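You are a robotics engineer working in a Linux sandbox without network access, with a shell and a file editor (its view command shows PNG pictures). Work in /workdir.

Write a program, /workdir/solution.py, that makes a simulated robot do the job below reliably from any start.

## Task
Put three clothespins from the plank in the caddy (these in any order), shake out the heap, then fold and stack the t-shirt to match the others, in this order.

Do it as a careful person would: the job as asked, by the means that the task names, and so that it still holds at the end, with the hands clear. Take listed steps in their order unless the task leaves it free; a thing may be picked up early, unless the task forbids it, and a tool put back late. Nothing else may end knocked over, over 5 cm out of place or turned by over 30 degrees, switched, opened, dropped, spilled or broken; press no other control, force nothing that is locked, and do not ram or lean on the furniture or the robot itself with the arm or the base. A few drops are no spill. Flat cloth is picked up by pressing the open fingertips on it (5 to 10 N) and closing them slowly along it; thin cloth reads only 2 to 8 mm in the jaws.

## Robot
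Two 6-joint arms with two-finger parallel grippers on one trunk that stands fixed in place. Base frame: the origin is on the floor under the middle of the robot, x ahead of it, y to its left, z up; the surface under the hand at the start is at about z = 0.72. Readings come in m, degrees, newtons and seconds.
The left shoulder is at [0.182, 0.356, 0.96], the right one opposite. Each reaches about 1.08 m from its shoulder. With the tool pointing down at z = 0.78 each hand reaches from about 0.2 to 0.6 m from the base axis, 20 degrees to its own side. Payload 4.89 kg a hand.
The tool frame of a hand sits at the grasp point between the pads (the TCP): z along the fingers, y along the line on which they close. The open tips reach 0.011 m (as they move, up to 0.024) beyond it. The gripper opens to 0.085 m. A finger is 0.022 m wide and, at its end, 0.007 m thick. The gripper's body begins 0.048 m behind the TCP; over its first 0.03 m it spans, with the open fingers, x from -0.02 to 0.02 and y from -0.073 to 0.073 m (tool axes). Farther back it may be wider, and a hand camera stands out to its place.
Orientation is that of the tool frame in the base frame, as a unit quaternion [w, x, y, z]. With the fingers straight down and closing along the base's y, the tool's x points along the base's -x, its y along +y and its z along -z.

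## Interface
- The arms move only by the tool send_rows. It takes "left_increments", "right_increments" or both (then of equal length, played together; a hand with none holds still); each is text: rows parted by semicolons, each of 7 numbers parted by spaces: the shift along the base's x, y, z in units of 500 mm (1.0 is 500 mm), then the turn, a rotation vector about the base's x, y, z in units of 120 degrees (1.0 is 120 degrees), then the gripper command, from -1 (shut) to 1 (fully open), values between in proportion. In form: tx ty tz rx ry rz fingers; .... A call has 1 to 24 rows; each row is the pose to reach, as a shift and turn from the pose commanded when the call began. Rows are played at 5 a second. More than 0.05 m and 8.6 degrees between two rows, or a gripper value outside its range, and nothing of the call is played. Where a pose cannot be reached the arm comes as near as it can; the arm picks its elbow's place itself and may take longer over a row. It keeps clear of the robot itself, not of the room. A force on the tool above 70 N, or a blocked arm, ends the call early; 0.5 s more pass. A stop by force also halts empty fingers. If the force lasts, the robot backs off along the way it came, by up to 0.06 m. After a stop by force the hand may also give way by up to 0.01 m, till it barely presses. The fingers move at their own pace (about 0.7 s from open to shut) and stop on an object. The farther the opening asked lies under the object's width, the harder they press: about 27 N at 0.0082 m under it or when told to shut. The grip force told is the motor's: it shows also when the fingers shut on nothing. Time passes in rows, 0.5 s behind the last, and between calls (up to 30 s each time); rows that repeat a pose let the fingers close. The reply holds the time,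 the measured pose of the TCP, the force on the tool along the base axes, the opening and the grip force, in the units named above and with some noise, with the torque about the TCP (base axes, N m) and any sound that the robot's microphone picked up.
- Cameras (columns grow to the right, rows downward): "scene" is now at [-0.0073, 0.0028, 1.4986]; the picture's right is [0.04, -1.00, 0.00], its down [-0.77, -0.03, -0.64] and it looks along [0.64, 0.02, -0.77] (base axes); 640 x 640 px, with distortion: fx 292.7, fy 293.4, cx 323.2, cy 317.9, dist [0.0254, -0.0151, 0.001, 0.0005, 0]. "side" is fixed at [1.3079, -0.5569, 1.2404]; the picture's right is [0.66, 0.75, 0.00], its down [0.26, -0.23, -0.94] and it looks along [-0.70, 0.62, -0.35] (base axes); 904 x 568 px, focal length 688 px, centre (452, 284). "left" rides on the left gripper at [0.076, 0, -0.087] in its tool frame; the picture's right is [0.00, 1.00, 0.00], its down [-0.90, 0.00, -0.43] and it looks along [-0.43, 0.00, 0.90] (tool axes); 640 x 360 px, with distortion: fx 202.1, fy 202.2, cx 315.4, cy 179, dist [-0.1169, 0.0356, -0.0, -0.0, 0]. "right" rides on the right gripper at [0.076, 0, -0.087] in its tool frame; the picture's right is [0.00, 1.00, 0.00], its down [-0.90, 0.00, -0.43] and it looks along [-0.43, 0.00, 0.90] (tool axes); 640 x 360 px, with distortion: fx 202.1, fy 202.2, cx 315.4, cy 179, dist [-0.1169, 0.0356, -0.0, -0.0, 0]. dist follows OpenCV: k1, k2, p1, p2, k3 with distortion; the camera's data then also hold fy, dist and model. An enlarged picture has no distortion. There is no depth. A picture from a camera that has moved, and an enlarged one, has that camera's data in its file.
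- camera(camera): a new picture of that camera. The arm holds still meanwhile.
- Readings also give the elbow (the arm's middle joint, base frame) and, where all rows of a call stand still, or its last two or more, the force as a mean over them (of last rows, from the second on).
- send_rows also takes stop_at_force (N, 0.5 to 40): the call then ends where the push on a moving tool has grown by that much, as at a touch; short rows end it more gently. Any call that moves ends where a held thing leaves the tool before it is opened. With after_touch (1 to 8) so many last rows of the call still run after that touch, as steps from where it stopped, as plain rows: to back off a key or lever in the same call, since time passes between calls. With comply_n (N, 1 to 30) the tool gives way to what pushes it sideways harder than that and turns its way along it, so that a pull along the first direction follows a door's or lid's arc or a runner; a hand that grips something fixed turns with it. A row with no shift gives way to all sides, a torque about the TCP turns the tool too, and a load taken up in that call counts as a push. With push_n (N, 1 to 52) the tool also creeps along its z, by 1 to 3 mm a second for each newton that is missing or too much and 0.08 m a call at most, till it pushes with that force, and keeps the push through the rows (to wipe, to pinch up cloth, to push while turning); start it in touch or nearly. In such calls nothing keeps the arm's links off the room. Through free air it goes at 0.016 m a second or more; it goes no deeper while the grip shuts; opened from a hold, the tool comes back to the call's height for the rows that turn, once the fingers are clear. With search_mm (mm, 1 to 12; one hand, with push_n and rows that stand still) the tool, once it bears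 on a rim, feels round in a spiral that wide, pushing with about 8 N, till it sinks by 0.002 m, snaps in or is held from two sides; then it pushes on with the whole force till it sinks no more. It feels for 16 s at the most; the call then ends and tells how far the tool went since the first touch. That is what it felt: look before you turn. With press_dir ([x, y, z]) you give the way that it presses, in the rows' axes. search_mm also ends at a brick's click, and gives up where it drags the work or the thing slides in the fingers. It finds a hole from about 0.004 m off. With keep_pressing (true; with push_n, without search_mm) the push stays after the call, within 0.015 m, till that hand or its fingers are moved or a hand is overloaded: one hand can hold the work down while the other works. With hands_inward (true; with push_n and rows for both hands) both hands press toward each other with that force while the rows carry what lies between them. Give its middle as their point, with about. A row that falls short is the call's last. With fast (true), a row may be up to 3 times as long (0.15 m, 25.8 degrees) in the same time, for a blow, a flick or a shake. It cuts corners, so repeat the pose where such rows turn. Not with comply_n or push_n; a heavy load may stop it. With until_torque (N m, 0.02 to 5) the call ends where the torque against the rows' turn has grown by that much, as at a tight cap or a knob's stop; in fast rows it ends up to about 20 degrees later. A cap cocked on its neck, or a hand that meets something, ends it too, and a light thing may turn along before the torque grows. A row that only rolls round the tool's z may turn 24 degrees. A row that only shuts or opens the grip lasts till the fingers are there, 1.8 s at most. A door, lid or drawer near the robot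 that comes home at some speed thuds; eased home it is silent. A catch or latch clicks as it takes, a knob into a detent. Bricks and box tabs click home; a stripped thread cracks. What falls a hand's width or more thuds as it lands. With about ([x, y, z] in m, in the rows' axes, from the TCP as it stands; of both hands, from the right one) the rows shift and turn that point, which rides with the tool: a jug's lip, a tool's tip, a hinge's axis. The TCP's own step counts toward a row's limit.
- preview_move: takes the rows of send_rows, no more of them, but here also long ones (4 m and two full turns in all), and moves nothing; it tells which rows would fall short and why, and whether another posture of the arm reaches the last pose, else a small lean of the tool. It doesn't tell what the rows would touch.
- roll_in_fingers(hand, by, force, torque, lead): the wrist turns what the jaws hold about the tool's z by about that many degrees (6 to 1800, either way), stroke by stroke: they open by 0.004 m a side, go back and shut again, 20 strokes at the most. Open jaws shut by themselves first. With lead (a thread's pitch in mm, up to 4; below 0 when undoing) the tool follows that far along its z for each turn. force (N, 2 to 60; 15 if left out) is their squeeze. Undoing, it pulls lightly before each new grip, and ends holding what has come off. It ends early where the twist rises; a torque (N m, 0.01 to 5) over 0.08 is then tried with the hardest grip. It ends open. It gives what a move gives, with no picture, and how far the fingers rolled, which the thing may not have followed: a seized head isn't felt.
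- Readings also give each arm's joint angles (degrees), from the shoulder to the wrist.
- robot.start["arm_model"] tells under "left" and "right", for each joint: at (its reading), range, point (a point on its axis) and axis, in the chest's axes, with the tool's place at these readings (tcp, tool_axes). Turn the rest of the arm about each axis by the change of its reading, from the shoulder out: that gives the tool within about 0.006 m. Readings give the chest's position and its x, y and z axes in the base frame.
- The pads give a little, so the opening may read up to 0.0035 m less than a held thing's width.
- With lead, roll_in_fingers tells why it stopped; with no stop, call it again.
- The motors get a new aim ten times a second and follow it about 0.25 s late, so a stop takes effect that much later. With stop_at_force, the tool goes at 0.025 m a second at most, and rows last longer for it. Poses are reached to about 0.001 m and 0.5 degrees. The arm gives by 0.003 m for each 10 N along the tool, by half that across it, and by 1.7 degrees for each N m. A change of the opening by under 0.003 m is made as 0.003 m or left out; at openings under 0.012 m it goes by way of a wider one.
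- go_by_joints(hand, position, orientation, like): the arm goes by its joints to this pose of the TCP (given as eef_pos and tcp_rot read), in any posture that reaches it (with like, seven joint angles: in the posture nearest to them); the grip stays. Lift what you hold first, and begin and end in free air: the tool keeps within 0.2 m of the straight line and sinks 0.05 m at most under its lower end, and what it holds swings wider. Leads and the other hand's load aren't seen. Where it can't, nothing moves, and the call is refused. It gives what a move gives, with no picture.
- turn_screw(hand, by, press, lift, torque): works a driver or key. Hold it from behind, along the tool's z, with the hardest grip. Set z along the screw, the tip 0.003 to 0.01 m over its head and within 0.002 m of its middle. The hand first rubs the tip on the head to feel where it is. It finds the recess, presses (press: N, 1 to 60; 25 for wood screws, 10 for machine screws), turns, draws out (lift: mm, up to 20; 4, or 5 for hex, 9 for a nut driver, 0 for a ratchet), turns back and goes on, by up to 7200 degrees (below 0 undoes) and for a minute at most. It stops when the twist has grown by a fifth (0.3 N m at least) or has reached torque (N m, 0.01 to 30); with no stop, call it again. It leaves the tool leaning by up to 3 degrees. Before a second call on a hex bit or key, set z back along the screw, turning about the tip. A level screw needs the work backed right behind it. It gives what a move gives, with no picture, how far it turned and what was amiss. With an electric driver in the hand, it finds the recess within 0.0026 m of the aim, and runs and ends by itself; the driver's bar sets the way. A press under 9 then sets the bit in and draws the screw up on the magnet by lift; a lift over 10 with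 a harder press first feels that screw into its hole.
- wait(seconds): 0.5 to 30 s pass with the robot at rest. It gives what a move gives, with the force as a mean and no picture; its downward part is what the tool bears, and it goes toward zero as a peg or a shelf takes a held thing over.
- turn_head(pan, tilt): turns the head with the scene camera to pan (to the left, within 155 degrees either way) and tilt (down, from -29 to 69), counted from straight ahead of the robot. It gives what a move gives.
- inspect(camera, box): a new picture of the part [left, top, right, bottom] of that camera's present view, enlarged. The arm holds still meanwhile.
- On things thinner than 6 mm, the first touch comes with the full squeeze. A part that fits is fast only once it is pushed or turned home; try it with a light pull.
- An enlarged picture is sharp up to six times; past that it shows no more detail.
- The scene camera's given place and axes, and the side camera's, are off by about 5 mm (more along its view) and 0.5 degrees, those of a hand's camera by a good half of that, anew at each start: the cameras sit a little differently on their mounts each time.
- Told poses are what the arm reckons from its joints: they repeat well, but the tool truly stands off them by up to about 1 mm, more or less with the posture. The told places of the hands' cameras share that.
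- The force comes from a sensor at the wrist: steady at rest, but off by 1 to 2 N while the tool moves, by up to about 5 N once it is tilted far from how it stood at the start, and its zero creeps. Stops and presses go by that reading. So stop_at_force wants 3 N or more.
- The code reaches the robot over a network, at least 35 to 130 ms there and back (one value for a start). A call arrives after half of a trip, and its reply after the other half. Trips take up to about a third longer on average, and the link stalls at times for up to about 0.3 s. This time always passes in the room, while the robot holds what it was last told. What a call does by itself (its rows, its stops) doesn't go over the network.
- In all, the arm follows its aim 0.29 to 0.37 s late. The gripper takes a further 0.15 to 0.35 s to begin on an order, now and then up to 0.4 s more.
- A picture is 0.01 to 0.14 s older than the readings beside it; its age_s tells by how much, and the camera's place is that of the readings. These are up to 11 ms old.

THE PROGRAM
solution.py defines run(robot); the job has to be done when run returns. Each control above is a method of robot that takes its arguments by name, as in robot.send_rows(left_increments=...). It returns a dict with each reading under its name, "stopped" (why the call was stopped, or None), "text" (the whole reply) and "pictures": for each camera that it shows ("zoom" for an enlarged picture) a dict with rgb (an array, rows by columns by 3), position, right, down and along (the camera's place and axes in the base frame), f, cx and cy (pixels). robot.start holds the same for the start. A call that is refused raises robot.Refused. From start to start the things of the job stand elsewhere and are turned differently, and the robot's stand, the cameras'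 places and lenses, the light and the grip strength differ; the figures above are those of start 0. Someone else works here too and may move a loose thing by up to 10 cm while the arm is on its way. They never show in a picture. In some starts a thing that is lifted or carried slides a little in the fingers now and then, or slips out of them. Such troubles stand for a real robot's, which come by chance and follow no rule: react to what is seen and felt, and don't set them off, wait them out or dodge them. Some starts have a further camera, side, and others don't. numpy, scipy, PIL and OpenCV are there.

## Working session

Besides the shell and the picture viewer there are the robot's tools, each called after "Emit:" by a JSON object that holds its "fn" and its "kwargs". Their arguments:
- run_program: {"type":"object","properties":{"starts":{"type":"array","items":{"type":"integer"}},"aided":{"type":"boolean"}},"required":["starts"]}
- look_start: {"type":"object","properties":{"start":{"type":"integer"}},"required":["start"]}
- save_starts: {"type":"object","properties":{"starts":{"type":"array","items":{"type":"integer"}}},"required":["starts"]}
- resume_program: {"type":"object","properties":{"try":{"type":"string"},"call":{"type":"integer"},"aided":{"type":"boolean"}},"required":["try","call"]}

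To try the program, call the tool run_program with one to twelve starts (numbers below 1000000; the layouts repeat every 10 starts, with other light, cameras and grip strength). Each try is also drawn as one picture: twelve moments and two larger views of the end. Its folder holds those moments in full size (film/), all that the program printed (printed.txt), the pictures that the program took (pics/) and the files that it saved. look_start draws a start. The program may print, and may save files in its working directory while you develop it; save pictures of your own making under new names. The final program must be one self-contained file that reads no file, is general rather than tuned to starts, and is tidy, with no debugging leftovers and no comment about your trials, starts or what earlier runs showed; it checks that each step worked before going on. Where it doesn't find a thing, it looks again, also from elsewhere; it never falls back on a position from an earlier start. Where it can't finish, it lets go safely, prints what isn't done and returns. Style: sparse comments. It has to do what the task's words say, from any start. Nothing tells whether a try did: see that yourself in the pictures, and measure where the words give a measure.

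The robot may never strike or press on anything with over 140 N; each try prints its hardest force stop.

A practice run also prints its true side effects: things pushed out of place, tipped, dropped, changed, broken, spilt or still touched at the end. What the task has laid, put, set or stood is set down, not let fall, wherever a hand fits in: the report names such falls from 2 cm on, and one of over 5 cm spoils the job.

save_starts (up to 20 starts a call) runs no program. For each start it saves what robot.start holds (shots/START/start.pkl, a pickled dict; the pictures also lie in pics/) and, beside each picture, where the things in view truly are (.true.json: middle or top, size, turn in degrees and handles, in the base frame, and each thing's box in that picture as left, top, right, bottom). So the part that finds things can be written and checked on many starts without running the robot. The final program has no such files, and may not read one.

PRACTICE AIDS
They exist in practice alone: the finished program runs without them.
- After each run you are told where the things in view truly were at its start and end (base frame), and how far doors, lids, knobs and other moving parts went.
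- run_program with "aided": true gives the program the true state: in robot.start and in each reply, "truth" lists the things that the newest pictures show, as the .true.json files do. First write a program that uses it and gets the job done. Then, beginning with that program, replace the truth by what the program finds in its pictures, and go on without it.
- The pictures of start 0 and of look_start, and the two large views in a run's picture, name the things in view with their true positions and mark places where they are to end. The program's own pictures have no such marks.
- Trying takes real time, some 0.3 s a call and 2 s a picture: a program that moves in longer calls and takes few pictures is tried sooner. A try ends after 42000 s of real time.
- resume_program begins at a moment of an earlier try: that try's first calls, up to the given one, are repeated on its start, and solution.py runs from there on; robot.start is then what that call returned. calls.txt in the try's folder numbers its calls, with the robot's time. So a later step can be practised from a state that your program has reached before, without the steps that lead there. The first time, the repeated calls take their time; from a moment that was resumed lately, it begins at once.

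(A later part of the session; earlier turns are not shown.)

```bash
cd /workdir && cat src/c_scene.py src/d_pins.py
```

```text
TABLE = rectangle(0.83, 1.29)
PLANK, PLANK_Z = rectangle(0.32, 0.15), TABLE_Z + 0.014
PIN, PIN_HEIGHT = rectangle(0.08, 0.018), 0.016
CADDY, CADDY_Z = rectangle(0.135, 0.135), TABLE_Z + 0.045
PILE = mirrored([(-0.166, 0.04), (-0.178, 0.07), (-0.158, 0.095), (-0.146, 0.139), (0.176, 0.137)])
PILE_Z = TABLE_Z + 0.053
CLEAR_VIEW = [130, 0, 510, 212]


def seen_in(pictures, feature, z):
    return lambda grid: np.median([feature(grid.warp(picture, z)) for picture in pictures], 0)


def around(xy, size):
    return Box(xy, 0.0, 2 * size, 2 * size)


def find_table(pictures):
    def feature(grid):
        views = np.array([tableness(grid.warp(picture, TABLE_Z)) for picture in pictures])
        return np.nansum(views, 0) / np.maximum(np.isfinite(views).sum(0), 1)

    return find_shape(feature, TABLE, Box((0.68, 0), 0.0, 0.4, 1.2), np.arange(-8, 9, 2.0), 0.08, 0.005)


def find_pile(pictures, area, yaws=np.arange(-180, 180, 6.0), z=PILE_Z - 0.012):
    """The pile's frame points from the collar to the fold."""
    return find_shape(seen_in(pictures, redness, z), PILE, area, yaws)


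def find_plank(pictures, area):
    return find_shape(seen_in(pictures, yellowness, PLANK_Z), PLANK, area, np.arange(-90, 90, 6.0))


def find_caddy(pictures, area):
    return find_shape(seen_in(pictures, blueness, CADDY_Z), CADDY, area, np.arange(0, 90, 8.0), 0.02, 0.0015)


class Scene:
    """Where things are. The inner hand works at the pile's end of the table, the outer one at the heap's."""

    def __init__(self, rig):
        self.rig = rig
        for x, y, z in ((0.42, 0.3, 1.38), (0.5, 0.2, 1.3), (0.4, 0.45, 1.3)):
            rig.move({hand: to((x, y * SIDE[hand]), z, 0, (0, 0), OPEN) for hand in HANDS})
            pictures = [rig.picture(camera) for camera in (*HANDS, 'scene')]
            self.table, score = find_table(pictures)
            found = [find(pictures, self.table) for find in (find_pile, find_plank, find_caddy)]
            if min(score, *(score for _, score in found)) > 0.25:
                break
        else:
            raise Trouble('the table, pile, plank and caddy are not all in sight')
        self.pile, self.plank, self.caddy = (box for box, _ in found)
        self.inner = 'left' if self.pile.centre[1] > self.table.centre[1] else 'right'
        self.outer, self.side = OTHER[self.inner], -SIDE[self.inner]
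        self.near = self.table.centre[0] - self.table.length / 2
        self.end = self.table.centre[1] + self.side * self.table.width / 2
        self.bench = Box(self.table.at(0, -self.side * (self.table.width / 2 + 0.53)), self.table.yaw, 2.0, 1.0)
        self.board = self.pile
        rig.move({self.outer: self.rest(self.outer)})
        self.see_pile(np.arange(-180, 180, 6.0))
        self.board = Box(self.pile.at(-0.008), self.pile.yaw, 0.37, 0.3)

    def rest(self, hand):
        return to((0.45, 0.55 * SIDE[hand]), 1.25, 0, (0, 0), OPEN)

    def hover(self, hand, xy, height, yaw=None, gap=OPEN):
        """A pose from which the hand's camera has xy in the clear middle of its view."""
        yaw = heading(xy - AXIS[hand]) if yaw is None else yaw
        spot = xy + (0.05 - 0.1 * height) * toward(yaw)
        spot = AXIS[hand] + unit(spot - AXIS[hand]) * np.clip(reach(hand, spot), 0.3, 0.98)
        return to(spot, TABLE_Z + height, yaw, (0, 0), gap)

    def look(self, hand, xy, height, yaw=None, gap=OPEN, box=None):
        self.rig.move(*self.rig.travel(hand, self.hover(hand, xy, height, yaw, gap)))
        return self.rig.picture(hand, box)

    def locate(self, name, find, height, least, **view):
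        """Looks down on a thing; where it is not right below, looks from higher up and then again from close."""
        xy, up = getattr(self, name).centre, 0
        for attempt in range(7):
            picture = self.look(self.inner, xy, height + up, **view)
            box, score = find([picture], around(xy, 0.13 + up))
            if score > least and not up and norm(box.centre - xy) < 0.05:
                setattr(self, name, box)
                return box
            up = 0 if score > 0.6 * least and (up or score > least) else 0.12 + 0.03 * attempt
            xy = xy if up else box.centre
        raise Trouble('the %s is not in sight' % name)

    def see_pile(self, turns=np.arange(-36, 37, 6.0), z=PILE_Z - 0.012):
        yaw = self.pile.yaw
        return self.locate('pile', lambda pictures, area: find_pile(pictures, area, yaw + turns, z), 0.44, 0.5)

    def see_caddy(self, **view):
        return self.locate('caddy', find_caddy, 0.2, 0.5, **view)

    def clash(self, hand, poses, **heights):
        """Cost of poses for the arm's reach, its wrist's turn and its nearness to things."""
        balls, twist = skeleton(hand, poses)
        balls, gaps = balls[..., 9:, :], []
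        tops = {'table': TABLE_Z, 'plank': PLANK_Z, 'pile': PILE_Z, 'caddy': CADDY_Z, 'bench': 1.02} | heights
        for name, top in tops.items():
            gaps.append(np.hypot(over(getattr(self, name).distance(balls[..., :2])), over(balls[..., 2] - top)) - balls[..., 3])
        return (strain(hand, poses[..., :3], poses[..., 4:6]) + 10 * over(np.abs(twist) - 160) + 0.03 * np.abs(twist)
                + 4000 * over(0.012 - np.min(gaps, (0, -1))) + 3000 * over(0.28 - reach(hand, poses[..., :2])))


def pin_templates(cell, side=(0.0, 0.0)):
    """A pin lying flat and one on its edge: dark in its gaps, round it and on the side that the camera sees."""
    cells = square_cells(0.063, cell)
    top = inward(PIN, cells) + 0.0005
    flank = np.max([inward(PIN, cells - share * np.array(side)) for share in (0.5, 1)], 0) > 0
    ahead, aside = cells[..., 0], np.abs(cells[..., 1])
    gaps = (aside < 0.2 * (-0.01 - ahead)) | (aside + 0.7 * np.abs(ahead - 0.023) < 0.003)
    shadow = np.where(top < 0, np.maximum(flank, 0.8 * over(1 + top / 0.009)), 0)
    near, templates = top > -0.016, []
    for dark in (np.maximum(shadow, 0.8 * gaps * (top > 0)), shadow):
        centred = near * (dark - dark[near].mean())
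        templates.append(np.float32(centred / over(centred).sum()))
    return templates


def darkness(colours, cell):
    grey = cv2.GaussianBlur(colours[..., :2].mean(-1), (0, 0), 0.5)
    usual = cv2.medianBlur(grey.astype(np.uint8), int(0.05 / cell) | 1) + 1.0
    return np.clip(1 - grey / usual, -0.05, 0.25)


def pin_shadows(scene, grid, pictures, z):
    """Darkness on the bare wood, as a mean of the pictures that see it."""
    total, count = 0, 0
    for picture in pictures:
        colours = grid.warp(picture, z)
        hidden = (redness(colours) > 0.6) | (blueness(colours) > 0.5) | (colours[..., 0] < 0.6 * np.percentile(colours[..., 0], 85))
        clear = ~morph(morph(hidden, cv2.MORPH_OPEN, 0.025 / grid.cell), cv2.MORPH_DILATE, 0.02 / grid.cell)
        total, count = total + darkness(colours, grid.cell) * clear, count + clear
    wood = (scene.table.distance(grid.xy) < -0.012) & (scene.board.distance(grid.xy) > 0.025) & (scene.caddy.distance(grid.xy) > 0.008)
    return total / np.maximum(count, 1) * wood * np.where(np.abs(scene.plank.distance(grid.xy) - 0.002) < 0.004, 0.5, 1)


def find_pins(scene, pictures, area, most):
    """What looks most like pins in the area, the clearest first."""
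    grid = Grid(area, 0.002, 0.06)
    dark, (flat, on_edge) = pin_shadows(scene, grid, pictures, TABLE_Z + 0.022), pin_templates(grid.cell)
    bias, pins = -9.0 * (area.distance(grid.xy) > 0), []
    for _ in range(most):
        pin, score = max(grid.match([(dark, flat)], np.arange(0, 360, 10), bias),
                         grid.match([(dark, on_edge)], np.arange(0, 180, 10), bias), key=lambda found: found[1])
        if score < 0.045:
            break
        pins.append(Box(pin.centre, pin.yaw, *np.ptp(PIN, axis=0)))
        dark[pins[-1].distance(grid.xy) < 0.01] = 0
    return pins


def on_plank(scene, pin):
    return scene.plank.distance(pin.at(np.linspace(-0.036, 0.036, 7))).min() < -0.002


def fit_pin(scene, picture, pin):
    """A pin's exact place in a close picture, and how sure that is."""
    raised = 1 if scene.plank.distance(pin.centre) < 0 else 0.65 * on_plank(scene, pin)
    top = TABLE_Z + PIN_HEIGHT + raised * (PLANK_Z - TABLE_Z)
    camera = np.array(picture['position'])
    side = pin.local(camera[:2]) * PIN_HEIGHT / (camera[2] - top)
    grid = Grid(around(pin.centre, 0.085), 0.001)
    dark, bias = pin_shadows(scene, grid, [picture], top), -9.0 * (norm(grid.xy - pin.centre) > 0.02)
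    found, score = max((grid.match([(dark, template)], pin.yaw + turn + np.arange(-12, 13, 3), bias)
                        for turn, sign in ((0, 1), (180, -1)) for template in pin_templates(grid.cell, sign * side)),
                       key=lambda fit: fit[1])
    return Box(found.centre, found.yaw, pin.length, pin.width), score


class Pins:
    """Gathers the pins into the caddy, and moves the caddy."""

    def __init__(self, rig, scene):
        self.rig, self.scene, self.hand = rig, scene, scene.inner
        self.loose, self.lane_yaw = [], None

    def search(self, wide):
        """Looks over the plank and round it; a wide search has other views and takes in more of the table."""
        scene, hand = self.scene, self.hand
        spots = [(-0.24, 0.0), (0.0, 0.0), (0.17, 0.0)] if wide < 2 else list(itertools.product((-0.3, -0.05, 0.17), (0.2, -0.1)))
        yaw, pictures = 0 if wide == 1 else 90 * SIDE[hand], []
        for x, y in spots:
            xy = np.array([np.clip(scene.plank.centre[0] + x, scene.near + 0.1, scene.near + 0.72), scene.plank.centre[1] + scene.side * y])
            pictures.append(scene.look(hand, xy, 0.4, yaw, box=CLEAR_VIEW))
        plank, score = find_plank(pictures[1:2] if wide < 2 else pictures[2:4], around(scene.plank.centre, 0.12))
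        if score > 0.35:
            scene.plank = plank
        area = Box((scene.table.centre[0], scene.plank.centre[1]), 0.0, scene.table.length, 0.9 if wide == 2 else 0.56)
        self.loose = find_pins(scene, pictures, area, 5 + wide)

    def grip_for(self, pin):
        """The hand's pose for a pin, and how far along the hand's x the pin's middle will then lie."""
        scene, hand = self.scene, self.hand
        flip, skew, pitch, roll, shift, offset = combinations(
            (0, 180), (0, 15, -15, 30, -30, 45, -45), (0, 12, 22, 30, 36, -12, -22, -32, -42, -50, -57), (0, 10, -10),
            (0, 0.012, -0.012, 0.022, -0.022), (0, 0.005, -0.005))
        yaw = natural_yaw(hand, pin.yaw + flip + skew, pin.centre)
        grip = Box(pin.at(shift), yaw)
        grip.centre = grip.at(0, offset)
        gap = (pin.width + 0.022 * np.abs(sine(skew))) / sine(90 - skew) + 0.022
        fingers = np.array([grip.at(ahead, side * (gap / 2 + out)) for ahead in (-0.011, 0.011) for side in (1, -1) for out in (0, 0.008)])
        room = scene.plank.distance(fingers).min(0)
        cost = 0.6 * np.abs(skew) + 0.5 * np.abs(pitch) + 2 * np.abs(roll) + 500 * np.abs(shift) + 800 * np.abs(offset)
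        if on_plank(scene, pin):
            level = np.where((room > 0.006) & (scene.plank.distance(pin.centre) > 0), TABLE_Z + 0.007, PLANK_Z)
        else:
            level, cost = TABLE_Z, cost + 5000 * over(0.007 - room)
        for other in [scene.board, scene.caddy] + [p for p in self.loose if norm(p.centre - pin.centre) > 0.018]:
            cost += 3000 * over(0.006 - other.distance(fingers).min(0))
        z = level + 0.001 + 0.011 * np.abs(sine(pitch)) + (gap / 2 + 0.007) * np.abs(sine(roll)) / 2
        poses = to(grip.centre, z, yaw, grip.along * pitch[:, None] + grip.across * roll[:, None], gap)
        best = (cost + scene.clash(hand, poses)).argmin()
        return poses[best], -shift[best] * np.sign(toward(yaw[best]) @ pin.along)

    def pick(self, pin):
        """Looks close and takes the pin; gives where its middle is in the hand, or None."""
        rig, scene, hand = self.rig, self.scene, self.hand
        for aside in (0, 0.004, -0.004):
            picture = scene.look(hand, pin.centre, 0.24, box=CLEAR_VIEW)
            pin, score = fit_pin(scene, picture, pin)
            if score < 0.095:
                return None
            pose, middle = self.grip_for(pin)
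            pose[:2] += aside * toward(pose[3] + 90)
            above = pose.copy()
            above[2] += 0.03
            rig.move(*rig.travel(hand, above))
            touched = rig.move({hand: pose, 'pace': 0.01}, touch=4)
            if not touched or rig.pose[hand][2] < pose[2] + 0.005:
                rig.move({hand: to(z=max(pose[2], rig.pose[hand][2] + 0.003 * touched), gap=pose[6])},
                         {hand: to(gap=0.022)}, {hand: to(gap=0), 'rows': 3})
                if 0.009 < rig.gap(hand) < 0.026:
                    return middle
            rig.move({hand: to(gap=pose[6])}, {hand: to(z=above[2]), 'pace': FINE})
        return None

    def place(self, middle, lane):
        """Sets the held pin down on the caddy's floor."""
        rig, scene, hand = self.rig, self.scene, self.hand
        pitch = rig.pose[hand][4:6] @ toward(rig.pose[hand][3])
        for attempt in range(3):
            if self.lane_yaw is None:
                self.lane_yaw = scene.caddy.yaw
                self.lane_yaw += 90 * (abs(wrap(self.lane_yaw - heading(scene.caddy.centre - AXIS[hand]), 180)) > 45)
            caddy = scene.see_caddy(yaw=rig.nearest_yaw(hand, self.lane_yaw, scene.caddy.centre), gap=0)
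            if not rig.holds(hand):
                raise Trouble('the pin has slipped')
            self.lane_yaw += wrap(caddy.yaw - self.lane_yaw, 90)
            yaw, lean = rig.nearest_yaw(hand, self.lane_yaw, caddy.centre), np.clip(pitch, -28, 28)
            xy = Box(caddy.centre, self.lane_yaw).at(0, lane * (1 - attempt / 2)) - middle * toward(yaw)
            floor = TABLE_Z + 0.005 + 0.011 * abs(sine(lean))
            rig.move(*rig.travel(hand, to(xy, CADDY_Z + 0.03, yaw, lean * toward(yaw))))
            rig.move({hand: to(z=floor), 'pace': 0.01}, touch=4)
            if rig.pose[hand][2] < floor + 0.028:
                break
        rig.move({hand: to(gap=0.029), 'rows': 3}, {hand: to(z=CADDY_Z + 0.04), 'pace': 0.015})

    def count(self):
        """How many pins the caddy holds, by the wood that shows in it."""
        caddy = self.scene.see_caddy()
        grid = Grid(Box(caddy.centre, caddy.yaw, 0.15, 0.15), 0.001)
        colours = grid.warp(self.rig.picture(self.hand, CLEAR_VIEW), TABLE_Z + 0.02)
        wood = blobs(ratio(colours, 0, 2) > 0.05, 150)
        return int(round(sum(part.sum() for part in wood if caddy.distance(grid.xy[part]).max() < 0.002) / 1400))

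    def gather(self):
        rig, hand, inside, searches = self.rig, self.hand, 0, 0
        while inside < 3:
            if not self.loose:
                if searches == 6:
                    raise Trouble('only %d pins are in the caddy' % inside)
                self.search(searches % 3)
                searches += 1
                continue
            try:
                middle = self.pick(self.loose.pop(0))
                if middle is None:
                    continue
                self.place(middle, (0.027, -0.027, 0)[inside])
            except Trouble:
                rig.move({hand: to(gap=0.04)})
                self.loose = []
            inside = self.count()

    def way_for_caddy(self, start, end):
        """A point to pass on the way that keeps the caddy clear of the pile, the pins and the table's edge."""
        scene = self.scene
        via = Grid(scene.table, 0.03).xy.reshape(-1, 2)
        share = np.linspace(0.15, 1, 8)[:, None, None]
        path = np.concatenate([start + share * (via - start), end + share * (via - end)])
        cost = norm(via - start) + norm(via - end) + 20 * over(scene.table.distance(path) + 0.08).sum(0)
        cost += 20 * over(0.29 - reach(self.hand, path)).sum(0) + 20 * over(0.11 - scene.pile.distance(path)).sum(0)
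        for pin in self.loose:
            cost += (10 if on_plank(scene, pin) else 1) * over(0.1 - pin.distance(path)).sum(0)
        return via[cost.argmin()]

    def move_caddy(self, end, pace):
        """Carries the caddy by a wall, just off the table and without turning it."""
        rig, scene, hand = self.rig, self.scene, self.hand
        for _ in range(5):
            caddy = scene.see_caddy()
            if norm(caddy.centre - end) < 0.02:
                return
            wall, flip = combinations(caddy.yaw + np.arange(0, 360, 90), (90, -90))
            offset = 0.0655 * toward(wall)
            yaw = natural_yaw(hand, wall + flip, caddy.centre + offset)
            poses, ends = (to(xy + offset, CADDY_Z - 0.018, yaw, (0, 0), 0.04) for xy in (caddy.centre, end))
            cost = scene.clash(hand, poses, caddy=0) + scene.clash(hand, ends, caddy=0)
            for thing in self.loose + [scene.plank, scene.pile]:
                cost += 500 * over(0.05 - thing.distance(poses[:, :2]))
            pose, offset = poses[cost.argmin()], offset[cost.argmin()]
            try:
                rig.move(*rig.travel(hand, to(pose[:2], CADDY_Z + 0.025, pose[3], (0, 0), 0.04)))
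                if not rig.move({hand: pose, 'pace': 0.01}, touch=4):
                    rig.move({hand: to(gap=0.014), 'rows': 2}, {hand: to(gap=0), 'rows': 4})
                if rig.holds(hand):
                    rig.move({hand: to(z=pose[2] + 0.024), 'pace': 0.01},
                             {hand: to(self.way_for_caddy(caddy.centre, end) + offset), 'pace': pace}, {hand: to(end + offset), 'pace': pace})
                    rig.move({hand: to(z=pose[2] - 0.012), 'pace': 0.005}, touch=3)
            except Trouble:
                pass
            scene.caddy = Box(rig.pose[hand][:2] - offset, caddy.yaw, caddy.length, caddy.width)
            rig.move({hand: to(gap=0.03), 'rows': 3}, {hand: to(z=CADDY_Z + 0.04), 'pace': 0.015})
        raise Trouble('the caddy does not get to its place')

    def parking_place(self, work):
        """A place for the caddy at the pile's end of the table, out of the way of the pile's place of work."""
        scene = self.scene
        xy = np.vstack([Grid(scene.table, 0.02).xy.reshape(-1, 2), scene.caddy.centre])
        span = reach(self.hand, xy)
        way = norm(xy - scene.caddy.centre)
        cost = scene.side * xy[:, 1] + 0.1 * way + 0.15 * (way > 0)
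        cost += 10 * (over(scene.table.distance(xy) + 0.105) + over(0.19 - scene.bench.distance(xy)) + over(0.33 - span) + over(span - 0.88))
        for thing, room in [(scene.board, 0.12), (scene.plank, 0.11), (work, 0.135)] + [(pin, 0.13) for pin in self.loose]:
            cost += 10 * over(room - thing.distance(xy))
        return xy[cost.argmin()]
```

```bash
cd /workdir && cat src/e_line.py src/f_pile.py
```

```text
# Pairs of points by which the shirt is held, in its own frame.
SHOULDERS = [((-0.1, 0.17), (-0.1, -0.17))]
HEM = [((0.46, 0.23), (0.46, -0.23))]
FLANKS = [((0.46, s * 0.23), (0.08, s * 0.29)) for s in (1, -1)]
WAIST = [((FOLD, 0.22), (FOLD, -0.22))]
CREASES = [((-0.05, s * CREASE), (FOLD - 0.025, s * CREASE)) for s in (1, -1)]
PITCHES = np.array([0.0, 10, 19, 27, 34, -10, -20, -30, -40])

# How far short of their end and how high the hands are while they lay one side under and the chest over it.
DRAPE = [(-0.025, 0.56), (0.215, 0.336), (0.305, 0.306), (0.275, 0.3), (0.0, 0.022)]


def both_ways(pairs):
    return [np.array(pair)[::order] for pair in pairs for order in (1, -1)]


def line_through(left, right):
    """The line from the right hand to the left one."""
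    return Box((left + right) / 2, wrap(heading(left - right) - 90) + 90, norm(left - right))


def held_line(frame, pair):
    return line_through(frame.at(*pair[0]), frame.at(*pair[1]))


def body_side(pair):
    """The side of the hands' line on which the shirt's chest lies."""
    return np.sign(line_through(*pair).local(0)[1])


def tips_of(line, back=0.0):
    return {hand: line.at(SIDE[hand] * line.length / 2, back) for hand in HANDS}


def awkward(line, limit, back=0.0):
    """Cost of having the hands at a line's ends: too far out, too close in, or one in the other arm's way."""
    tips, cost, gaps, crossed = tips_of(line, back), 0, [], True
    for hand, tip in tips.items():
        span = reach(hand, tip)
        ahead, aside = np.moveaxis(Box(tip, heading(tip - AXIS[hand])).local(tips[OTHER[hand]]), -1, 0)
        gaps.append(np.hypot(over(ahead), aside))
        crossed = crossed & (SIDE[hand] * aside > 0)
        cost = cost + over(span - limit) + 8 * over(span - limit - 0.04) + 5 * over(0.36 - span) + 5 * over(0.28 - tip[..., 0])
    gap = np.minimum(*gaps) * np.where(crossed, -1, 1)
    return cost + over(0.18 - gap) + 5 * over(0.12 - gap)


def drape_cost(pile, pair):
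    line = held_line(Box(pile.at(-0.011), pile.yaw), pair)
    return awkward(line, 0.99) + awkward(line, 0.99, 0.3 * body_side(pair))


def stop(line, z, back=0.0, pace=CARRY, roll=0.0):
    return np.array([*line.at(0, back), line.yaw, line.length, z, roll, pace])


def in_steps(stops):
    """Adds stops where the line turns or goes far, so that the hands keep their distance."""
    steps = [stops[0]]
    for a, b in zip(stops, stops[1:]):
        count = int(max(abs(b[2] - a[2]) / 12, norm((b - a)[[0, 1, 4]]) / 0.3)) + 1
        steps += [np.append((a + (b - a) * k / count)[:6], b[6]) for k in range(1, count + 1)]
    return np.array(steps)


class Hands:
    """Takes cloth up, and moves both hands as the ends of one line so that the cloth between them stays spread."""

    def __init__(self, rig, scene):
        self.rig, self.scene = rig, scene
        self.pitch, self.depth = dict.fromkeys(HANDS, 0.0), 0.002

    def line(self):
        return line_through(*(self.rig.pose[hand][:2] for hand in HANDS))

    def poses(self, hand, stops, pitch):
        line, facing = Box(stops[:, :2], stops[:, 2], stops[:, 3]), -90 - 90 * SIDE[hand]
        flip = 180 * np.round((self.rig.pose[hand][3] - self.line().yaw - facing) / 180)
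        tilt = pitch * toward(line.yaw + facing) + stops[:, 5:6] * line.across
        return to(tips_of(line)[hand], stops[:, 4], line.yaw + facing + flip, tilt)

    def legs(self, *stops):
        stops = in_steps([stop(self.line(), min(self.rig.pose[hand][2] for hand in HANDS)), *stops])[1:]
        poses = [self.poses(hand, stops, self.pitch[hand]) for hand in HANDS]
        return [{'left': left, 'right': right, 'pace': pace} for left, right, pace in zip(*poses, stops[:, 6])]

    def lean_for(self, *stops):
        """Chooses how both hands lean along their line at these stops; tells whether the arms fit there."""
        stops, costs, balls = in_steps(stops), [], []
        for hand in HANDS:
            wanted = np.array([self.poses(hand, stops, pitch) for pitch in PITCHES])
            poses = within_reach(hand, wanted.reshape(-1, 7), 2.5).reshape(wanted.shape)
            forced = norm(poses[..., 4:6] - wanted[..., 4:6])
            costs.append(self.scene.clash(hand, poses).max(1) + 0.4 * np.abs(PITCHES) + 0.3 * forced.mean(1)
                         + 12 * (forced * (stops[:, 4] < PLANK_Z + 0.001)).max(1))
            balls.append(skeleton(hand, poses)[0])
        gap = np.array([apart(left, balls[1]).min(1) for left in balls[0]])
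        cost = costs[0][:, None] + costs[1] + 1000 * over(0.06 - gap) + 8000 * over(0.02 - gap)
        self.pitch = dict(zip(HANDS, PITCHES[list(np.unravel_index(cost.argmin(), cost.shape))]))
        return cost.min() < 300

    def level(self, xy):
        return PLANK_Z if self.scene.plank.distance(xy) < 0.028 else TABLE_Z

    def pinch(self, poses, jaw, *before, sweep=0.0):
        """Presses the open fingertips on the cloth and shuts them along it; tells whether every hand has some."""
        def leg(up, shut, **options):
            return {hand: to(pose[:2] + shut * sweep, self.level(pose[:2]) - self.depth + 0.011 * sine(norm(pose[4:6])) + up,
                             pose[3], pose[4:6], (1 - shut) * jaw) for hand, pose in poses.items()} | options

        self.rig.move(*before, leg(0.09, 0), leg(0.045, 0), leg(0.018, 0), leg(0.006, 0), leg(0, 0, rows=2),
                      leg(0, 0.35), leg(0, 0.7), leg(0.001, 1 - 0.01 / jaw), leg(0.001, 1, rows=2))
        held = all(self.rig.holds(hand) for hand in poses)
        self.depth = 0.002 if held else min(self.depth + 0.0012, 0.0045)
        return held

    def pinch_line(self, line, jaw):
        poses = {hand: self.poses(hand, stop(line, TABLE_Z)[None], self.pitch[hand])[0] for hand in HANDS}
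        if not self.pinch(poses, jaw, *self.legs(stop(line, TABLE_Z + 0.12, pace=TRAVEL))):
            self.rig.move(*self.withdraw(HANDS, jaw))
            raise Trouble('the fingers get no hold of the cloth')

    def pinch_tip(self, hand, tip, way, jaw, slack):
        """The hand follows the closing, so that the finger on the cloth stands still."""
        rig, xy = self.rig, tip + (jaw / 2 - 0.007) * way
        flip, turn, pitch = combinations((90, -90), np.arange(-slack, slack + 1, 5), PITCHES)
        yaw = natural_yaw(hand, heading(way) + flip + turn, xy)
        poses = to(xy, self.level(xy), yaw, pitch[:, None] * toward(yaw))
        gap = apart(skeleton(hand, poses)[0], skeleton(OTHER[hand], rig.sent[OTHER[hand]])[0])
        cost = self.scene.clash(hand, poses) + 0.7 * np.abs(turn) + np.abs(pitch) + 0.1 * np.abs(yaw - rig.pose[hand][3])
        cost += 4000 * over(0.04 - gap)
        if cost.min() > 300:
            raise Trouble('the cloth is out of reach')
        pose = poses[cost.argmin()]
        closing = toward(pose[3] + 90)
        return self.pinch({hand: pose}, jaw, sweep=closing * np.sign(closing @ way) * (jaw / 2 - 0.003))

    def withdraw(self, hands, gap=0.03):
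        """The legs that open these hands and draw the fingers out of the cloth."""
        back = {hand: self.rig.pose[hand][:3] - 0.05 * finger_axis(self.rig.sent[hand][4:6]) for hand in hands}
        return [{hand: to(gap=gap) for hand in hands}, {hand: to(xyz[:2], xyz[2]) for hand, xyz in back.items()} | {'pace': FINE},
                {hand: to(z=xyz[2] + 0.06) for hand, xyz in back.items()}]

    def shake(self, hands, z, stroke=0.08):
        """The legs of two sharp strokes down from z and back."""
        return [{hand: to(z=z - down) for hand in hands} for down in (stroke, 0, stroke, 0, 0)]

    def tauten(self, line, z, most):
        """Draws the hands apart until the cloth between them is just taut; gives that line."""
        def tension():
            return (self.rig.force('right') - self.rig.force('left'))[:2] @ line.along / 2

        slack, step, line = tension(), 0.05, Box(line.centre, line.yaw, line.length)
        while line.length < most:
            line.length, step = line.length + step, 0.03
            self.rig.move(*self.legs(stop(line, z), stop(line, z)))
            pull = tension() - slack
            if pull > 1.2:
                line.length -= min(over(pull - 2.5) / 150, 0.04)
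                break
        return line


def stray(centre, yaw, aim):
    """About how far the pile's corners are from where they should be."""
    return np.hypot(norm(centre - aim.centre), 0.25 * np.radians(wrap(yaw - aim.yaw)))


def slide(centre, yaw, contact, way, step, share):
    """The pile's pose after a point of it is moved by a step; share is how freely it turns."""
    arm = Box(0, yaw).at(contact[..., 0], contact[..., 1])
    yaw = yaw + np.degrees(share * step * dot(left_of(arm), way) / (0.03 + dot(arm, arm)))
    return centre + arm + step * way - Box(0, yaw).at(contact[..., 0], contact[..., 1]), yaw


class Pile:
    """Draws the pile to where both hands reach it, and pushes it home again."""

    def __init__(self, rig, scene):
        self.rig, self.scene, self.hand = rig, scene, scene.inner
        self.home, self.drawn = scene.pile, False
        self.work = self.work_place()

    @staticmethod
    def work_cost(pile):
        return 1000 * np.min([drape_cost(pile, pair) for pair in both_ways(CREASES)], 0)

    def work_place(self):
        """The nearest such place at which the pile still lies partly on its board or on the plank."""
        scene, home = self.scene, self.home
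        x, y, turn = combinations(np.arange(-0.4, 0.4, 0.02), np.arange(0, 0.5, 0.02), np.arange(-60, 61, 5))
        piles = Box(home.centre + np.stack([x, scene.side * y], -1), home.yaw + turn, home.length, home.width)
        rest = np.min([piles.distance(point) for thing in (scene.board, scene.plank) for point in thing.rim(5)], 0)
        cost = self.work_cost(piles) + 100 * np.hypot(x, y) + 100 * y + 0.3 * np.abs(turn) + 1000 * over(rest + 0.06)
        cost += 1000 * over(scene.table.distance(piles.rim()).max(0) + 0.005)
        best = cost.argmin()
        return Box(piles.centre[best], piles.yaw[best], home.length, home.width)

    def best_stroke(self, aim, contacts, ways, share, longest):
        """Of strokes given in the pile's frame, the one to begin with so that two of them come nearest the aim."""
        pile, scene = self.scene.pile, self.scene
        step = (stray(pile.centre, pile.yaw, aim) + 0.04) / 12

        def play(centre, yaw):
            centre, yaw = centre[..., None, :] + 0 * contacts, yaw[..., None] + 0 * ways
            way, point = toward(yaw + ways), Box(centre, yaw).at(*contacts.T)
            cost, states = 0, []
            for count in range(1, 13):
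                centre, yaw = slide(centre, yaw, contacts, way, step, share)
                for finger in (point - 0.04 * way, point + count * step * way):
                    span = reach(self.hand, finger)
                    cost = np.maximum(cost, 3 * (over(span - 0.99) + over(0.29 - span) + over(0.1 - scene.bench.distance(finger))
                                                 + over(0.05 - scene.caddy.distance(finger))))
                cost = np.maximum(cost, over(scene.table.distance(centre) + 0.15))
                states.append((centre, yaw, cost))
            return (np.array(part) for part in zip(*states))

        centres, yaws, costs = play(pile.centre, np.array(pile.yaw))
        first = stray(centres, yaws, aim)
        later_centres, later_yaws, later_costs = play(centres, yaws)
        second = (stray(later_centres, later_yaws, aim) + later_costs).min((0, -1))
        total = costs + 0.25 * first + 0.75 * np.minimum(first, second + 0.004)
        count, best = np.unravel_index(total.argmin(), total.shape)
        if total.min() > stray(pile.centre, pile.yaw, aim) - 0.003:
            return None
        count = min(count, int(longest / step) - 1)
        scene.pile = Box(centres[count, best], yaws[count, best], pile.length, pile.width)
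        return pile.at(*contacts[best]), pile.yaw + ways[best], (count + 1) * step

    def draw_out(self):
        """Slides the pile by pressing on its top."""
        rig, scene, hand, aim = self.rig, self.scene, self.hand, self.work
        ahead, aside, ways = combinations((-0.11, 0, 0.12), (-0.09, 0, 0.09), np.arange(0, 360, 20))
        for attempt in range(11):
            pile = scene.see_pile()
            there = stray(pile.centre, pile.yaw, aim) < 0.05 and self.work_cost(pile) < self.work_cost(aim) + 15
            stroke = not there and attempt < 10 and self.best_stroke(aim, np.stack([ahead, aside], -1), ways, 0.7, 0.25)
            if not stroke:
                break
            xy, way, length = stroke
            rig.move(*rig.travel(hand, to(xy, PILE_Z + 0.02, heading(xy - AXIS[hand]), (0, 0), 0)))
            if rig.move({hand: to(z=PILE_Z - 0.03), 'pace': 0.008}, touch=4):
                rig.move({hand: to(), 'rows': 4}, {hand: to(xy + length * toward(way)), 'pace': 0.014}, press=9)
        if self.work_cost(pile) > self.work_cost(aim) + 150:
            raise Trouble('the pile does not come within reach of both hands')
        self.drawn = True

    def push_home(self, z):
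        """Slides the pile by pushing at its edges, which leaves the shirt on top alone."""
        rig, scene, hand = self.rig, self.scene, self.hand
        edges = [((a, s * 0.139), -90 * s) for a in (-0.12, -0.06, 0, 0.07, 0.14) for s in (1, -1)]
        edges += [((a, b), way) for a, way in ((-0.17, 0), (0.18, 180)) for b in (-0.11, -0.05, 0, 0.05, 0.11)]
        contacts = np.repeat([contact for contact, _ in edges], 3, 0)
        ways = np.array([way + turn for _, way in edges for turn in (-20, 0, 20)], float)
        for _ in range(12):
            pile = scene.see_pile(z=z)
            stroke = stray(pile.centre, pile.yaw, self.home) > 0.011 and self.best_stroke(self.home, contacts, ways, 1.0)
            if not stroke:
                break
            xy, way, length = stroke
            start, end = xy - 0.04 * toward(way), xy + (min(length, 0.22) - 0.011) * toward(way)
            path = start + np.linspace(0, 1, 12)[:, None] * (end - start)
            raised = min(scene.plank.distance(path).min(), scene.board.distance(path).min()) < 0.03
            poses = to(start, (PLANK_Z if raised else TABLE_Z) + 0.006, natural_yaw(hand, way + np.array([0, 180]), start), 10 * toward(way), 0)
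            pose = poses[scene.clash(hand, poses).argmin()]
            rig.move(*rig.travel(hand, to(start, PILE_Z + 0.02, pose[3], pose[4:6], 0), PILE_Z + 0.08))
            if not rig.move({hand: pose, 'pace': 0.01}, touch=4):
                rig.move({hand: to(end), 'pace': 0.012}, {hand: to()}, {hand: to(end - 0.025 * toward(way)), 'pace': 0.012})
        if stray(scene.pile.centre, scene.pile.yaw, self.home) > 0.035:
            raise Trouble('the pile is not back in its place')
```

```bash
cd /workdir && cat src/g_shirt.py src/x_debug.py src/z_test1.py
```

```text
class Shirt:
    """Shakes the heap out, folds the hem half under, and then the sides as it lays the shirt on the pile."""

    def __init__(self, rig, scene, pile):
        self.rig, self.scene, self.pile, self.hands = rig, scene, pile, Hands(rig, scene)
        self.grid = Grid(scene.table, 0.003, 0.01)
        taken = np.vstack([scene.caddy.rim(), scene.plank.rim()])[:, 1]
        self.limit = scene.side * (scene.side * taken).max()
        self.middle = self.spot = np.array([scene.near + 0.4, (scene.end + self.limit) / 2])

    def see(self, pictures, z=TABLE_Z + 0.006):
        return Cloth(self.grid, pictures, z, self.scene.pile.distance(self.grid.xy) > 0.04)

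    def overview(self, *before):
        """Both hands look down on the shirt, each from its own side."""
        poses = {}
        for hand, xy in tips_of(Box(self.spot, 90, 0.38)).items():
            xy = AXIS[hand] + unit(xy - AXIS[hand]) * np.clip(reach(hand, xy), 0.35, 0.86)
            poses[hand] = to(xy, TABLE_Z + 0.42, -90 * SIDE[hand], (0, 0), OPEN)
        self.rig.move(*before, poses)
        cloth = self.see([self.rig.picture(hand) for hand in HANDS])
        self.spot = cloth.points.mean(0)
        return cloth

    def take_tip(self, hand, view, score, jaw=0.046, thickest=0.009, z=TABLE_Z + 0.006):
        """Pinches the tip of the cloth that scores highest, with a new look after a miss."""
        for attempt in range(3):
            cloth = self.see([self.scene.look(hand, *view)], z)
            scores = score(cloth.points) - 5 * over(self.scene.table.distance(cloth.points) + 0.02)
            if self.hands.pinch_tip(hand, *cloth.tip(scores), jaw, 45) and (attempt or self.rig.gap(hand) < thickest):
                return cloth
            self.rig.move(*self.hands.withdraw([hand], jaw))
        raise Trouble('the fingers get no hold of the cloth')

    def hang_up(self):
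        """The outer hand lifts the heap by a corner, shakes it and trails it; the inner one takes the lowest tip."""
        rig, scene, hand = self.rig, self.scene, self.scene.outer
        rig.move({scene.inner: scene.rest(scene.inner)})
        self.take_tip(hand, (self.spot, 0.42), lambda xy: norm(xy - xy.mean(0)) - 3 * over(reach(hand, xy) - 0.93),
                      0.06, OPEN, TABLE_Z + 0.015)
        top = np.array([scene.near + 0.14, self.limit + scene.side * 0.16])
        top[0] = max(top[0], AXIS[hand][0] + np.sqrt(over(0.5 ** 2 - (top[1] - AXIS[hand][1]) ** 2)))
        way = unit(np.array([scene.near + 0.66, scene.end - scene.side * 0.1]) - top)
        start, yaw = rig.pose[hand][:2], rig.nearest_yaw(hand, heading(top - AXIS[hand]), top)
        rig.move({hand: to(z=TABLE_Z + 0.06), 'pace': 0.03}, {hand: to(start + 0.3 * (top - start), 1.15), 'pace': CARRY},
                 {hand: to(top, 1.6, yaw, 45 * arm_plane(hand, top))}, *self.hands.shake([hand], 1.6))
        rig.move({hand: to(top + 0.1 * way, 1.49), 'pace': CARRY}, {hand: to(top + 0.35 * way, 1.31), 'pace': CARRY},
                 {hand: to(top + 0.58 * way, 1.2, tilt=20 * way), 'pace': CARRY})
        tip = top + 0.1 * way
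        self.take_tip(scene.inner, (tip, 0.25, rig.nearest_yaw(scene.inner, heading(way) + 90, tip)), lambda xy: -(xy @ way))

    def stretch_out(self, lifted, line, z, most):
        """Brings both hands up to a line, and shakes the shirt between them before and after pulling it taut."""
        rig, hands = self.rig, self.hands
        hands.pitch = dict.fromkeys(HANDS, 0.0)
        rig.move({lifted: to(z=TABLE_Z + 0.06), 'pace': 0.03},
                 {hand: to(xy, z, rig.nearest_yaw(hand, line.yaw, xy), (0, 0)) for hand, xy in tips_of(line).items()},
                 *hands.shake(HANDS, z))
        return hands.tauten(line, z, most)

    def span(self):
        return norm(self.rig.pose['left'][:3] - self.rig.pose['right'][:3])

    def open_diagonal(self):
        """Lays the shirt down between the two corners, and trades one for the corner that trails; tells if the print is up."""
        rig, scene, hands = self.rig, self.scene, self.hands
        line = Box(self.middle + [0.05, scene.side * 0.03], 90, min(self.span(), 0.66))
        line = self.stretch_out(scene.inner, line, 1.36, 0.76)
        low = hands.legs(stop(line, 1.24, -0.17), stop(Box(line.centre, 90, line.length - 0.02), TABLE_Z + 0.04, 0.37, 0.06))
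        low[-1][scene.inner][2] += 0.1
        rig.move(*hands.shake(HANDS, 1.36)[:-1], *low)
        rig.move(*hands.withdraw([scene.outer], 0.05))
        cloth = self.take_tip(scene.outer, (line.at(0, 0.08), 0.4, 0), lambda xy: xy @ toward(-12 * scene.side))
        return bool(cloth.chest)

    def shake_out(self):
        """Ends with the shirt laid flat from a hem corner in the inner hand and a sleeve in the outer one."""
        scene = self.scene
        self.hang_up()
        side = 1 if self.open_diagonal() else -1
        line = self.stretch_out(scene.outer, Box(self.middle, 90, self.span() - 0.04), 1.4, 0.68)
        pair, = [pair for pair in both_ways(FLANKS) if pair[HANDS.index(scene.inner), 0] > FOLD and body_side(pair) == side]
        _, stops, self.spot = self.plan(line, pair, SHIRT, line.length)
        self.hands.lean_for(stop(line, 1.4), *stops)
        self.lay(stops)

    def grip_cost(self, line):
        scene, cost = self.scene, awkward(line, 0.87)
        for xy in tips_of(line).values():
            cost = cost + 5 * over(scene.table.distance(xy) + 0.04) + 3 * over(0.05 - np.abs(scene.plank.distance(xy)))
            cost = cost + 3 * over(0.1 - scene.pile.distance(xy)) + 3 * over(0.08 - scene.caddy.distance(xy))
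        return cost

    def stack_cost(self, frame, pair, pile):
        line = held_line(frame, pair)
        return self.grip_cost(line) + drape_cost(pile, pair) + 0.001 * np.abs(line.yaw - held_line(pile, pair).yaw)

    def places(self, shape):
        """Frames in which the shape lies on the free table and can be taken for the next fold, and their costs."""
        scene = self.scene
        x, y, yaw = combinations(np.arange(-0.27, 0.28, 0.03), np.arange(-0.54, 0.55, 0.03), np.arange(0, 360, 7.5))
        frames = Box(scene.table.at(x, y), yaw)
        if shape is HALF:
            cost = np.min([self.stack_cost(frames, pair, self.pile.work) for pair in both_ways(CREASES)], 0)
        else:
            cost = np.min([self.grip_cost(held_line(frames, pair)) for pair in both_ways(WAIST)], 0)
        best = np.argsort(cost + over(scene.table.distance(frames.at(*shape.T[..., None])) + 0.015).mean(0))[:5000]
        cells = square_cells(0.5, 0.09).reshape(-1, 2)
        cells = np.vstack([shape, cells[inward(shape, cells) > 0]])
        frames = Box(frames.centre[best], yaw[best])
        points = frames.at(*cells.T[..., None])
        each = over(scene.table.distance(points) + 0.015) + 0.01 * (scene.plank.distance(points) < 0.01)
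        for thing in (scene.caddy, scene.pile, self.pile.work if shape is HALF else scene.board):
            each += 2 * over(0.06 - thing.distance(points))
        return frames, cost[best] + np.where(np.abs(cells[:, 1]) > 0.25, 0.4, 1) @ each

    def plan(self, start, pair, shape, span, places=None):
        """The cost and the stops of laying the shape down from this hold, and where its middle will be."""
        frames, cost = places or self.places(shape)
        side, drop = body_side(pair), np.abs(line_through(*pair).local(shape)[:, 1]).max()
        lines = held_line(frames, pair)
        lines.length = span
        halfway = Box((start.centre + lines.at(0, 0.8 * side * drop)) / 2, (start.yaw + lines.yaw) / 2, span)
        cost = cost + awkward(lines, 0.94) + awkward(lines, 0.97, 0.8 * side * drop) + awkward(halfway, 0.97)
        cost += 0.0003 * np.abs(lines.yaw - start.yaw) + 0.2 * awkward(lines, 0.97, side * (drop + 0.06))
        best = cost.argmin()
        line, backs = Box(lines.centre[best], lines.yaw[best], span), np.linspace(0.8 * drop, drop + 0.06, 8)
        back = side * backs[(awkward(line, 0.99, side * backs) - 0.5 * backs).argmin()]
        stops = [stop(line, TABLE_Z + drop + 0.13, back), stop(line, TABLE_Z + drop + 0.02, back),
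                 stop(line, TABLE_Z + 0.76 * drop, 0.8 * side * drop, LAY), stop(line, TABLE_Z + 0.025, 0, LAY, 15 * side)]
        return cost[best], stops, Box(frames.centre[best], frames.yaw[best]).at(shape[:, 0].mean() + 0.07 * (shape is SHIRT))

    def lay(self, stops, *lift):
        """Carries the shirt to the first stop, shakes it there, and lays it down through the others."""
        rig, hands = self.rig, self.hands
        rig.move(*hands.legs(*lift, stops[0]), *hands.shake(HANDS, stops[0][4], 0.06))
        if not all(rig.holds(hand) for hand in HANDS):
            raise Trouble('the shirt has slipped')
        rig.move(*hands.legs(*stops, stops[-1]))
        rig.move(*hands.withdraw(HANDS))

    def transfer(self, line, stops, jaw):
        """Takes the shirt at a line's ends and lays it down again; False, with nothing done, if the arms do not fit."""
        lift = [stop(line, TABLE_Z + 0.06, pace=0.03), stop(Box(line.centre, line.yaw, stops[0][3]), stops[0][4] - 0.04)]
        if not self.hands.lean_for(stop(line, TABLE_Z), *lift, *stops):
            return False
        self.hands.pinch_line(line, jaw)
        self.lay(stops, *lift)
        return True

    def lay_anew(self, holds, shape, jaw):
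        """Lays the shape out by the best of these (line, pair, span, cost) holds."""
        places = self.places(shape)
        plans = [(line, *self.plan(line, pair, shape, span, places), cost + self.grip_cost(line)) for line, pair, span, cost in holds]
        for line, _, stops, spot, _ in sorted(plans, key=lambda plan: plan[1] + plan[4])[:3]:
            if self.transfer(line, stops, jaw):
                self.spot = spot
                return True
        return False

    def spread(self, cloth, frame, shape):
        """Takes the open shirt by two corners and lays it out again, with the print up."""
        holds = []
        for pair in both_ways(SHOULDERS + (HEM + FLANKS if shape is SHIRT else [])):
            points = np.array([cloth.inset(frame.at(*point)) for point in pair])
            line, missed = line_through(*points), norm(frame.local(points) - pair).sum()
            span = np.clip(norm(pair[0] - pair[1]) - 0.01, line.length + 0.01, line.length + 0.06)
            holds.append((line, frame.local(points) * [1, 1 if cloth.chest else -1], span, missed))
        return self.lay_anew(holds, SHIRT, 0.046)

    def fold_across(self, cloth, frame):
        """Lifts the flat shirt by its waist, and lays it down with the hem half underneath."""
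        low, high = cloth.ends(frame, 1, FOLD)
        if min(-low, high) < 0.195 or max(-low, high) > 0.28:
            return False
        pairs = both_ways([((FOLD, min(high, 0.245) - 0.02), (FOLD, max(low, -0.245) + 0.02))])
        return self.lay_anew([(held_line(frame, pair), pair, 0.465, 0) for pair in pairs], HALF, 0.06)

    def half_frame(self, cloth, frame):
        """The frame of the half-folded shirt, set by its fold; None unless that lies square and in its place."""
        folds = np.array([cloth.ends(frame, 0, aside)[1] for aside in (-0.13, 0, 0.13)])
        necks = np.array([cloth.ends(frame, 0, aside)[0] for aside in (-0.073, 0.073)])
        low, high = cloth.ends(frame, 1, 0.14)
        if np.ptp(folds) > 0.03 or abs(folds.mean() - necks.mean() - 0.365) > 0.02 or min(-low, high) < 0.2:
            return None
        return Box(frame.at(folds.mean() - FOLD), frame.yaw - 0.6 * np.degrees((folds[2] - folds[0]) / 0.26))

    def stack(self, frame):
        """Lifts the shirt along one crease, and lays it on the pile with both sides underneath."""
        pile = self.scene.pile
        for pair in sorted(both_ways(CREASES), key=lambda pair: self.stack_cost(frame, pair, pile))[:2]:
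            line, side = held_line(Box(pile.at(-0.013), pile.yaw), pair * [1, 0.131 / CREASE]), body_side(pair)
            line.length += 0.015
            stops = [stop(line, PILE_Z + 0.62, side * DRAPE[0][0])]
            stops += [stop(line, PILE_Z - 0.005 + z, side * back, 0.04, 22 * side * (back == 0)) for back, z in DRAPE]
            if self.transfer(held_line(frame, pair), stops, 0.065):
                return True
        return False

    def put_down(self):
        """After a mishap: lays what still hangs in a hand on the free table, and lifts both hands clear."""
        rig, scene = self.rig, self.scene
        holders = [hand for hand in (scene.outer, scene.inner) if rig.holds(hand)][:1]
        free = [hand for hand in HANDS if hand not in holders]
        rig.move(*self.hands.withdraw(free, OPEN))
        rig.move({hand: to(z=max(rig.pose[hand][2], 1.15)) for hand in free}, {hand: scene.rest(hand) for hand in free})
        for hand in holders:
            xy = AXIS[hand] + unit(self.middle - AXIS[hand]) * min(reach(hand, self.middle), 0.88)
            rig.move({hand: to(z=1.55), 'pace': CARRY}, {hand: to(xy), 'pace': CARRY},
                     {hand: to(z=TABLE_Z + 0.1, tilt=(0, 0)), 'pace': 0.06})
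            rig.move(*self.hands.withdraw([hand], OPEN))
        self.spot = self.middle if holders else self.spot

    def advance(self, first):
        """Looks at the shirt and does the step that its state calls for; tells whether it now lies on the pile."""
        cloth = self.overview()
        frame, shape, fit = cloth.pose()
        if fit > 0.68 and not first:
            half = cloth.chest and shape is HALF and self.half_frame(cloth, frame)
            if half and not self.pile.drawn:
                self.rig.move({self.scene.outer: self.scene.rest(self.scene.outer)})
                self.pile.draw_out()
                return False
            if half and self.stack(half):
                return True
            if cloth.chest and shape is SHIRT and fit > 0.76 and self.fold_across(cloth, frame):
                return False
            if self.spread(cloth, frame, shape):
                return False
        self.shake_out()
        return False

    def do(self):
        for step in range(ROUNDS):
            try:
                if self.advance(step == 0):
                    return
            except Trouble:
                self.put_down()
        raise Trouble('the shirt does not come to lie as it should')


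ROUNDS = 14
import time, pickle, traceback
def log(*a):
    with open('log.txt','a') as f: print(*a,file=f)
np.set_printoptions(precision=3,suppress=True,linewidth=200)
def show(x):
    if isinstance(x,Box): return 'Box(%s %.1f %.3f %.3f)'%(x.centre,x.yaw,x.length,x.width) if np.ndim(x.yaw)==0 else 'Boxes'
    if isinstance(x,(tuple,list)): return '('+', '.join(show(y) for y in x[:8])+')'
    if isinstance(x,dict): return '{'+', '.join('%s: %s'%(k,show(v)) for k,v in x.items())+'}' if 'rgb' not in x else 'pic'
    if isinstance(x,np.ndarray): return str(x).replace('\n','') if x.size<16 else 'arr%s'%(x.shape,)
    if isinstance(x,float): return '%.3f'%x
    if callable(x) or isinstance(x,(Grid,Scene)): return '_'
    return str(x)
class Timed:
    def __init__(s,r): s.r=r; s.start=r.start; s.Refused=r.Refused; s.t=r.start.get('time_s',0); s.n=0; s.truth=r.start.get('truth',[]); s.k=0; s.pics=0
    def __getattr__(s,k):
        def f(**kw):
            t=time.time(); o=getattr(s.r,k)(**kw); s.n+=1
            T=o.get('time_s',s.t); x=''
            if k in('camera','inspect'):
                s.truth=o.get('truth',[]); x=kw['camera']
            if k=='send_rows':
                n=max(len(v.split(';')) for q,v in kw.items() if q.endswith('increments'))
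                x='rows %d '%n+' '.join('%s %s F%s g%.4f/%.0f'%(h[0],np.array(o[h+'_eef_pos']),np.array(o[h+'_force']),o[h+'_finger_gap'],o[h+'_gripper_force']) for h in HANDS if h+'_increments' in kw)
                if o['stopped']: x+=' STOP '+o['stopped']
                tx=o.get('text','')
                for l in tx.split('\n'):
                    if any(w in l for w in('short','sound','heard','slow','nearest')): x+=' | '+l[:200]
            log('  [%d %s w%.0f t%.1f+%.1f] %s'%(s.n,k[:4],time.time()-t,s.t,T-s.t,x)); s.t=T
            return o
        return f
def truth(r,*names):
    for t in r.truth:
        if any(n in t['name'] for n in names): log('   truth',t['name'],t.get('centre'),t.get('yaw'),t.get('size',''))
def snap(rig,tag,pts,cam='scene'):
    r=rig.robot; c=rig.picture(cam); uv=project(c,np.array(pts,float)); h,w=c['rgb'].shape[:2]
    lo=np.clip(uv.min(0)-5,0,[w-20,h-20]); hi=np.clip(uv.max(0)+5,20,[w,h])
    z=r.inspect(camera=cam,box=[int(lo[0]),int(lo[1]),int(hi[0]),int(hi[1])])['pictures']['zoom']
    r.k+=1; cv2.imwrite('d%02d_%s.jpg'%(r.k,tag),z['rgb'][...,::-1]); log('snap',r.k,tag)
def trace(cls,*names,tell=()):
    for n in names:
        def mk(n,f):
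            def g(self,*a,**k):
                log('>',n,show(a),show(k) if k else '')
                try: o=f(self,*a,**k)
                except Trouble as e: log('!',n,e); raise
                if o is not None: log('<',n,show(o))
                if tell: truth(self.rig.robot,*tell)
                return o
            return g
        setattr(cls,n,mk(n,getattr(cls,n)))
def trace_fn(*names):
    for n in names:
        def mk(n,f):
            def g(*a,**k):
                o=f(*a,**k); log('=',n,show(o)); return o
            return g
        globals()[n]=mk(n,globals()[n])
def ticket():
    import os
    for i in range(99):
        try: os.mkdir('/tmp/ticket/%d'%i); return i
        except FileExistsError: pass
def run(robot):
    robot=Timed(robot); rig=Rig(robot)
    trace_fn('find_table','find_pile','find_plank','find_caddy','find_pins','fit_pin')
    trace(Scene,'see_pile',tell=('shirt',)); trace(Scene,'see_caddy',tell=('caddy',))
    trace(Pins,'search','count',tell=('pin',)); trace(Pins,'grip_for','pick','place','move_caddy','parking_place','way_for_caddy')
    trace(Pile,'work_place','best_stroke','draw_out','push_home')
    try:
        scene=Scene(rig); pins=Pins(rig,scene); pile=Pile(rig,scene)
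        pins.search(0)
        work=pile.work_place()
        home=scene.caddy.centre
        pins.move_caddy(pins.parking_place(work),0.03)
        pins.gather()
        pile.draw_out(work)
        pile.push_home(PILE_Z-0.012)
        pins.move_caddy(home,0.008)
        log('count',pins.count())
        rig.move({scene.inner:scene.rest(scene.inner)})
    except Exception as e:
        log(traceback.format_exc()); print(repr(e))
    print('time',robot.t,'calls',robot.n)
```

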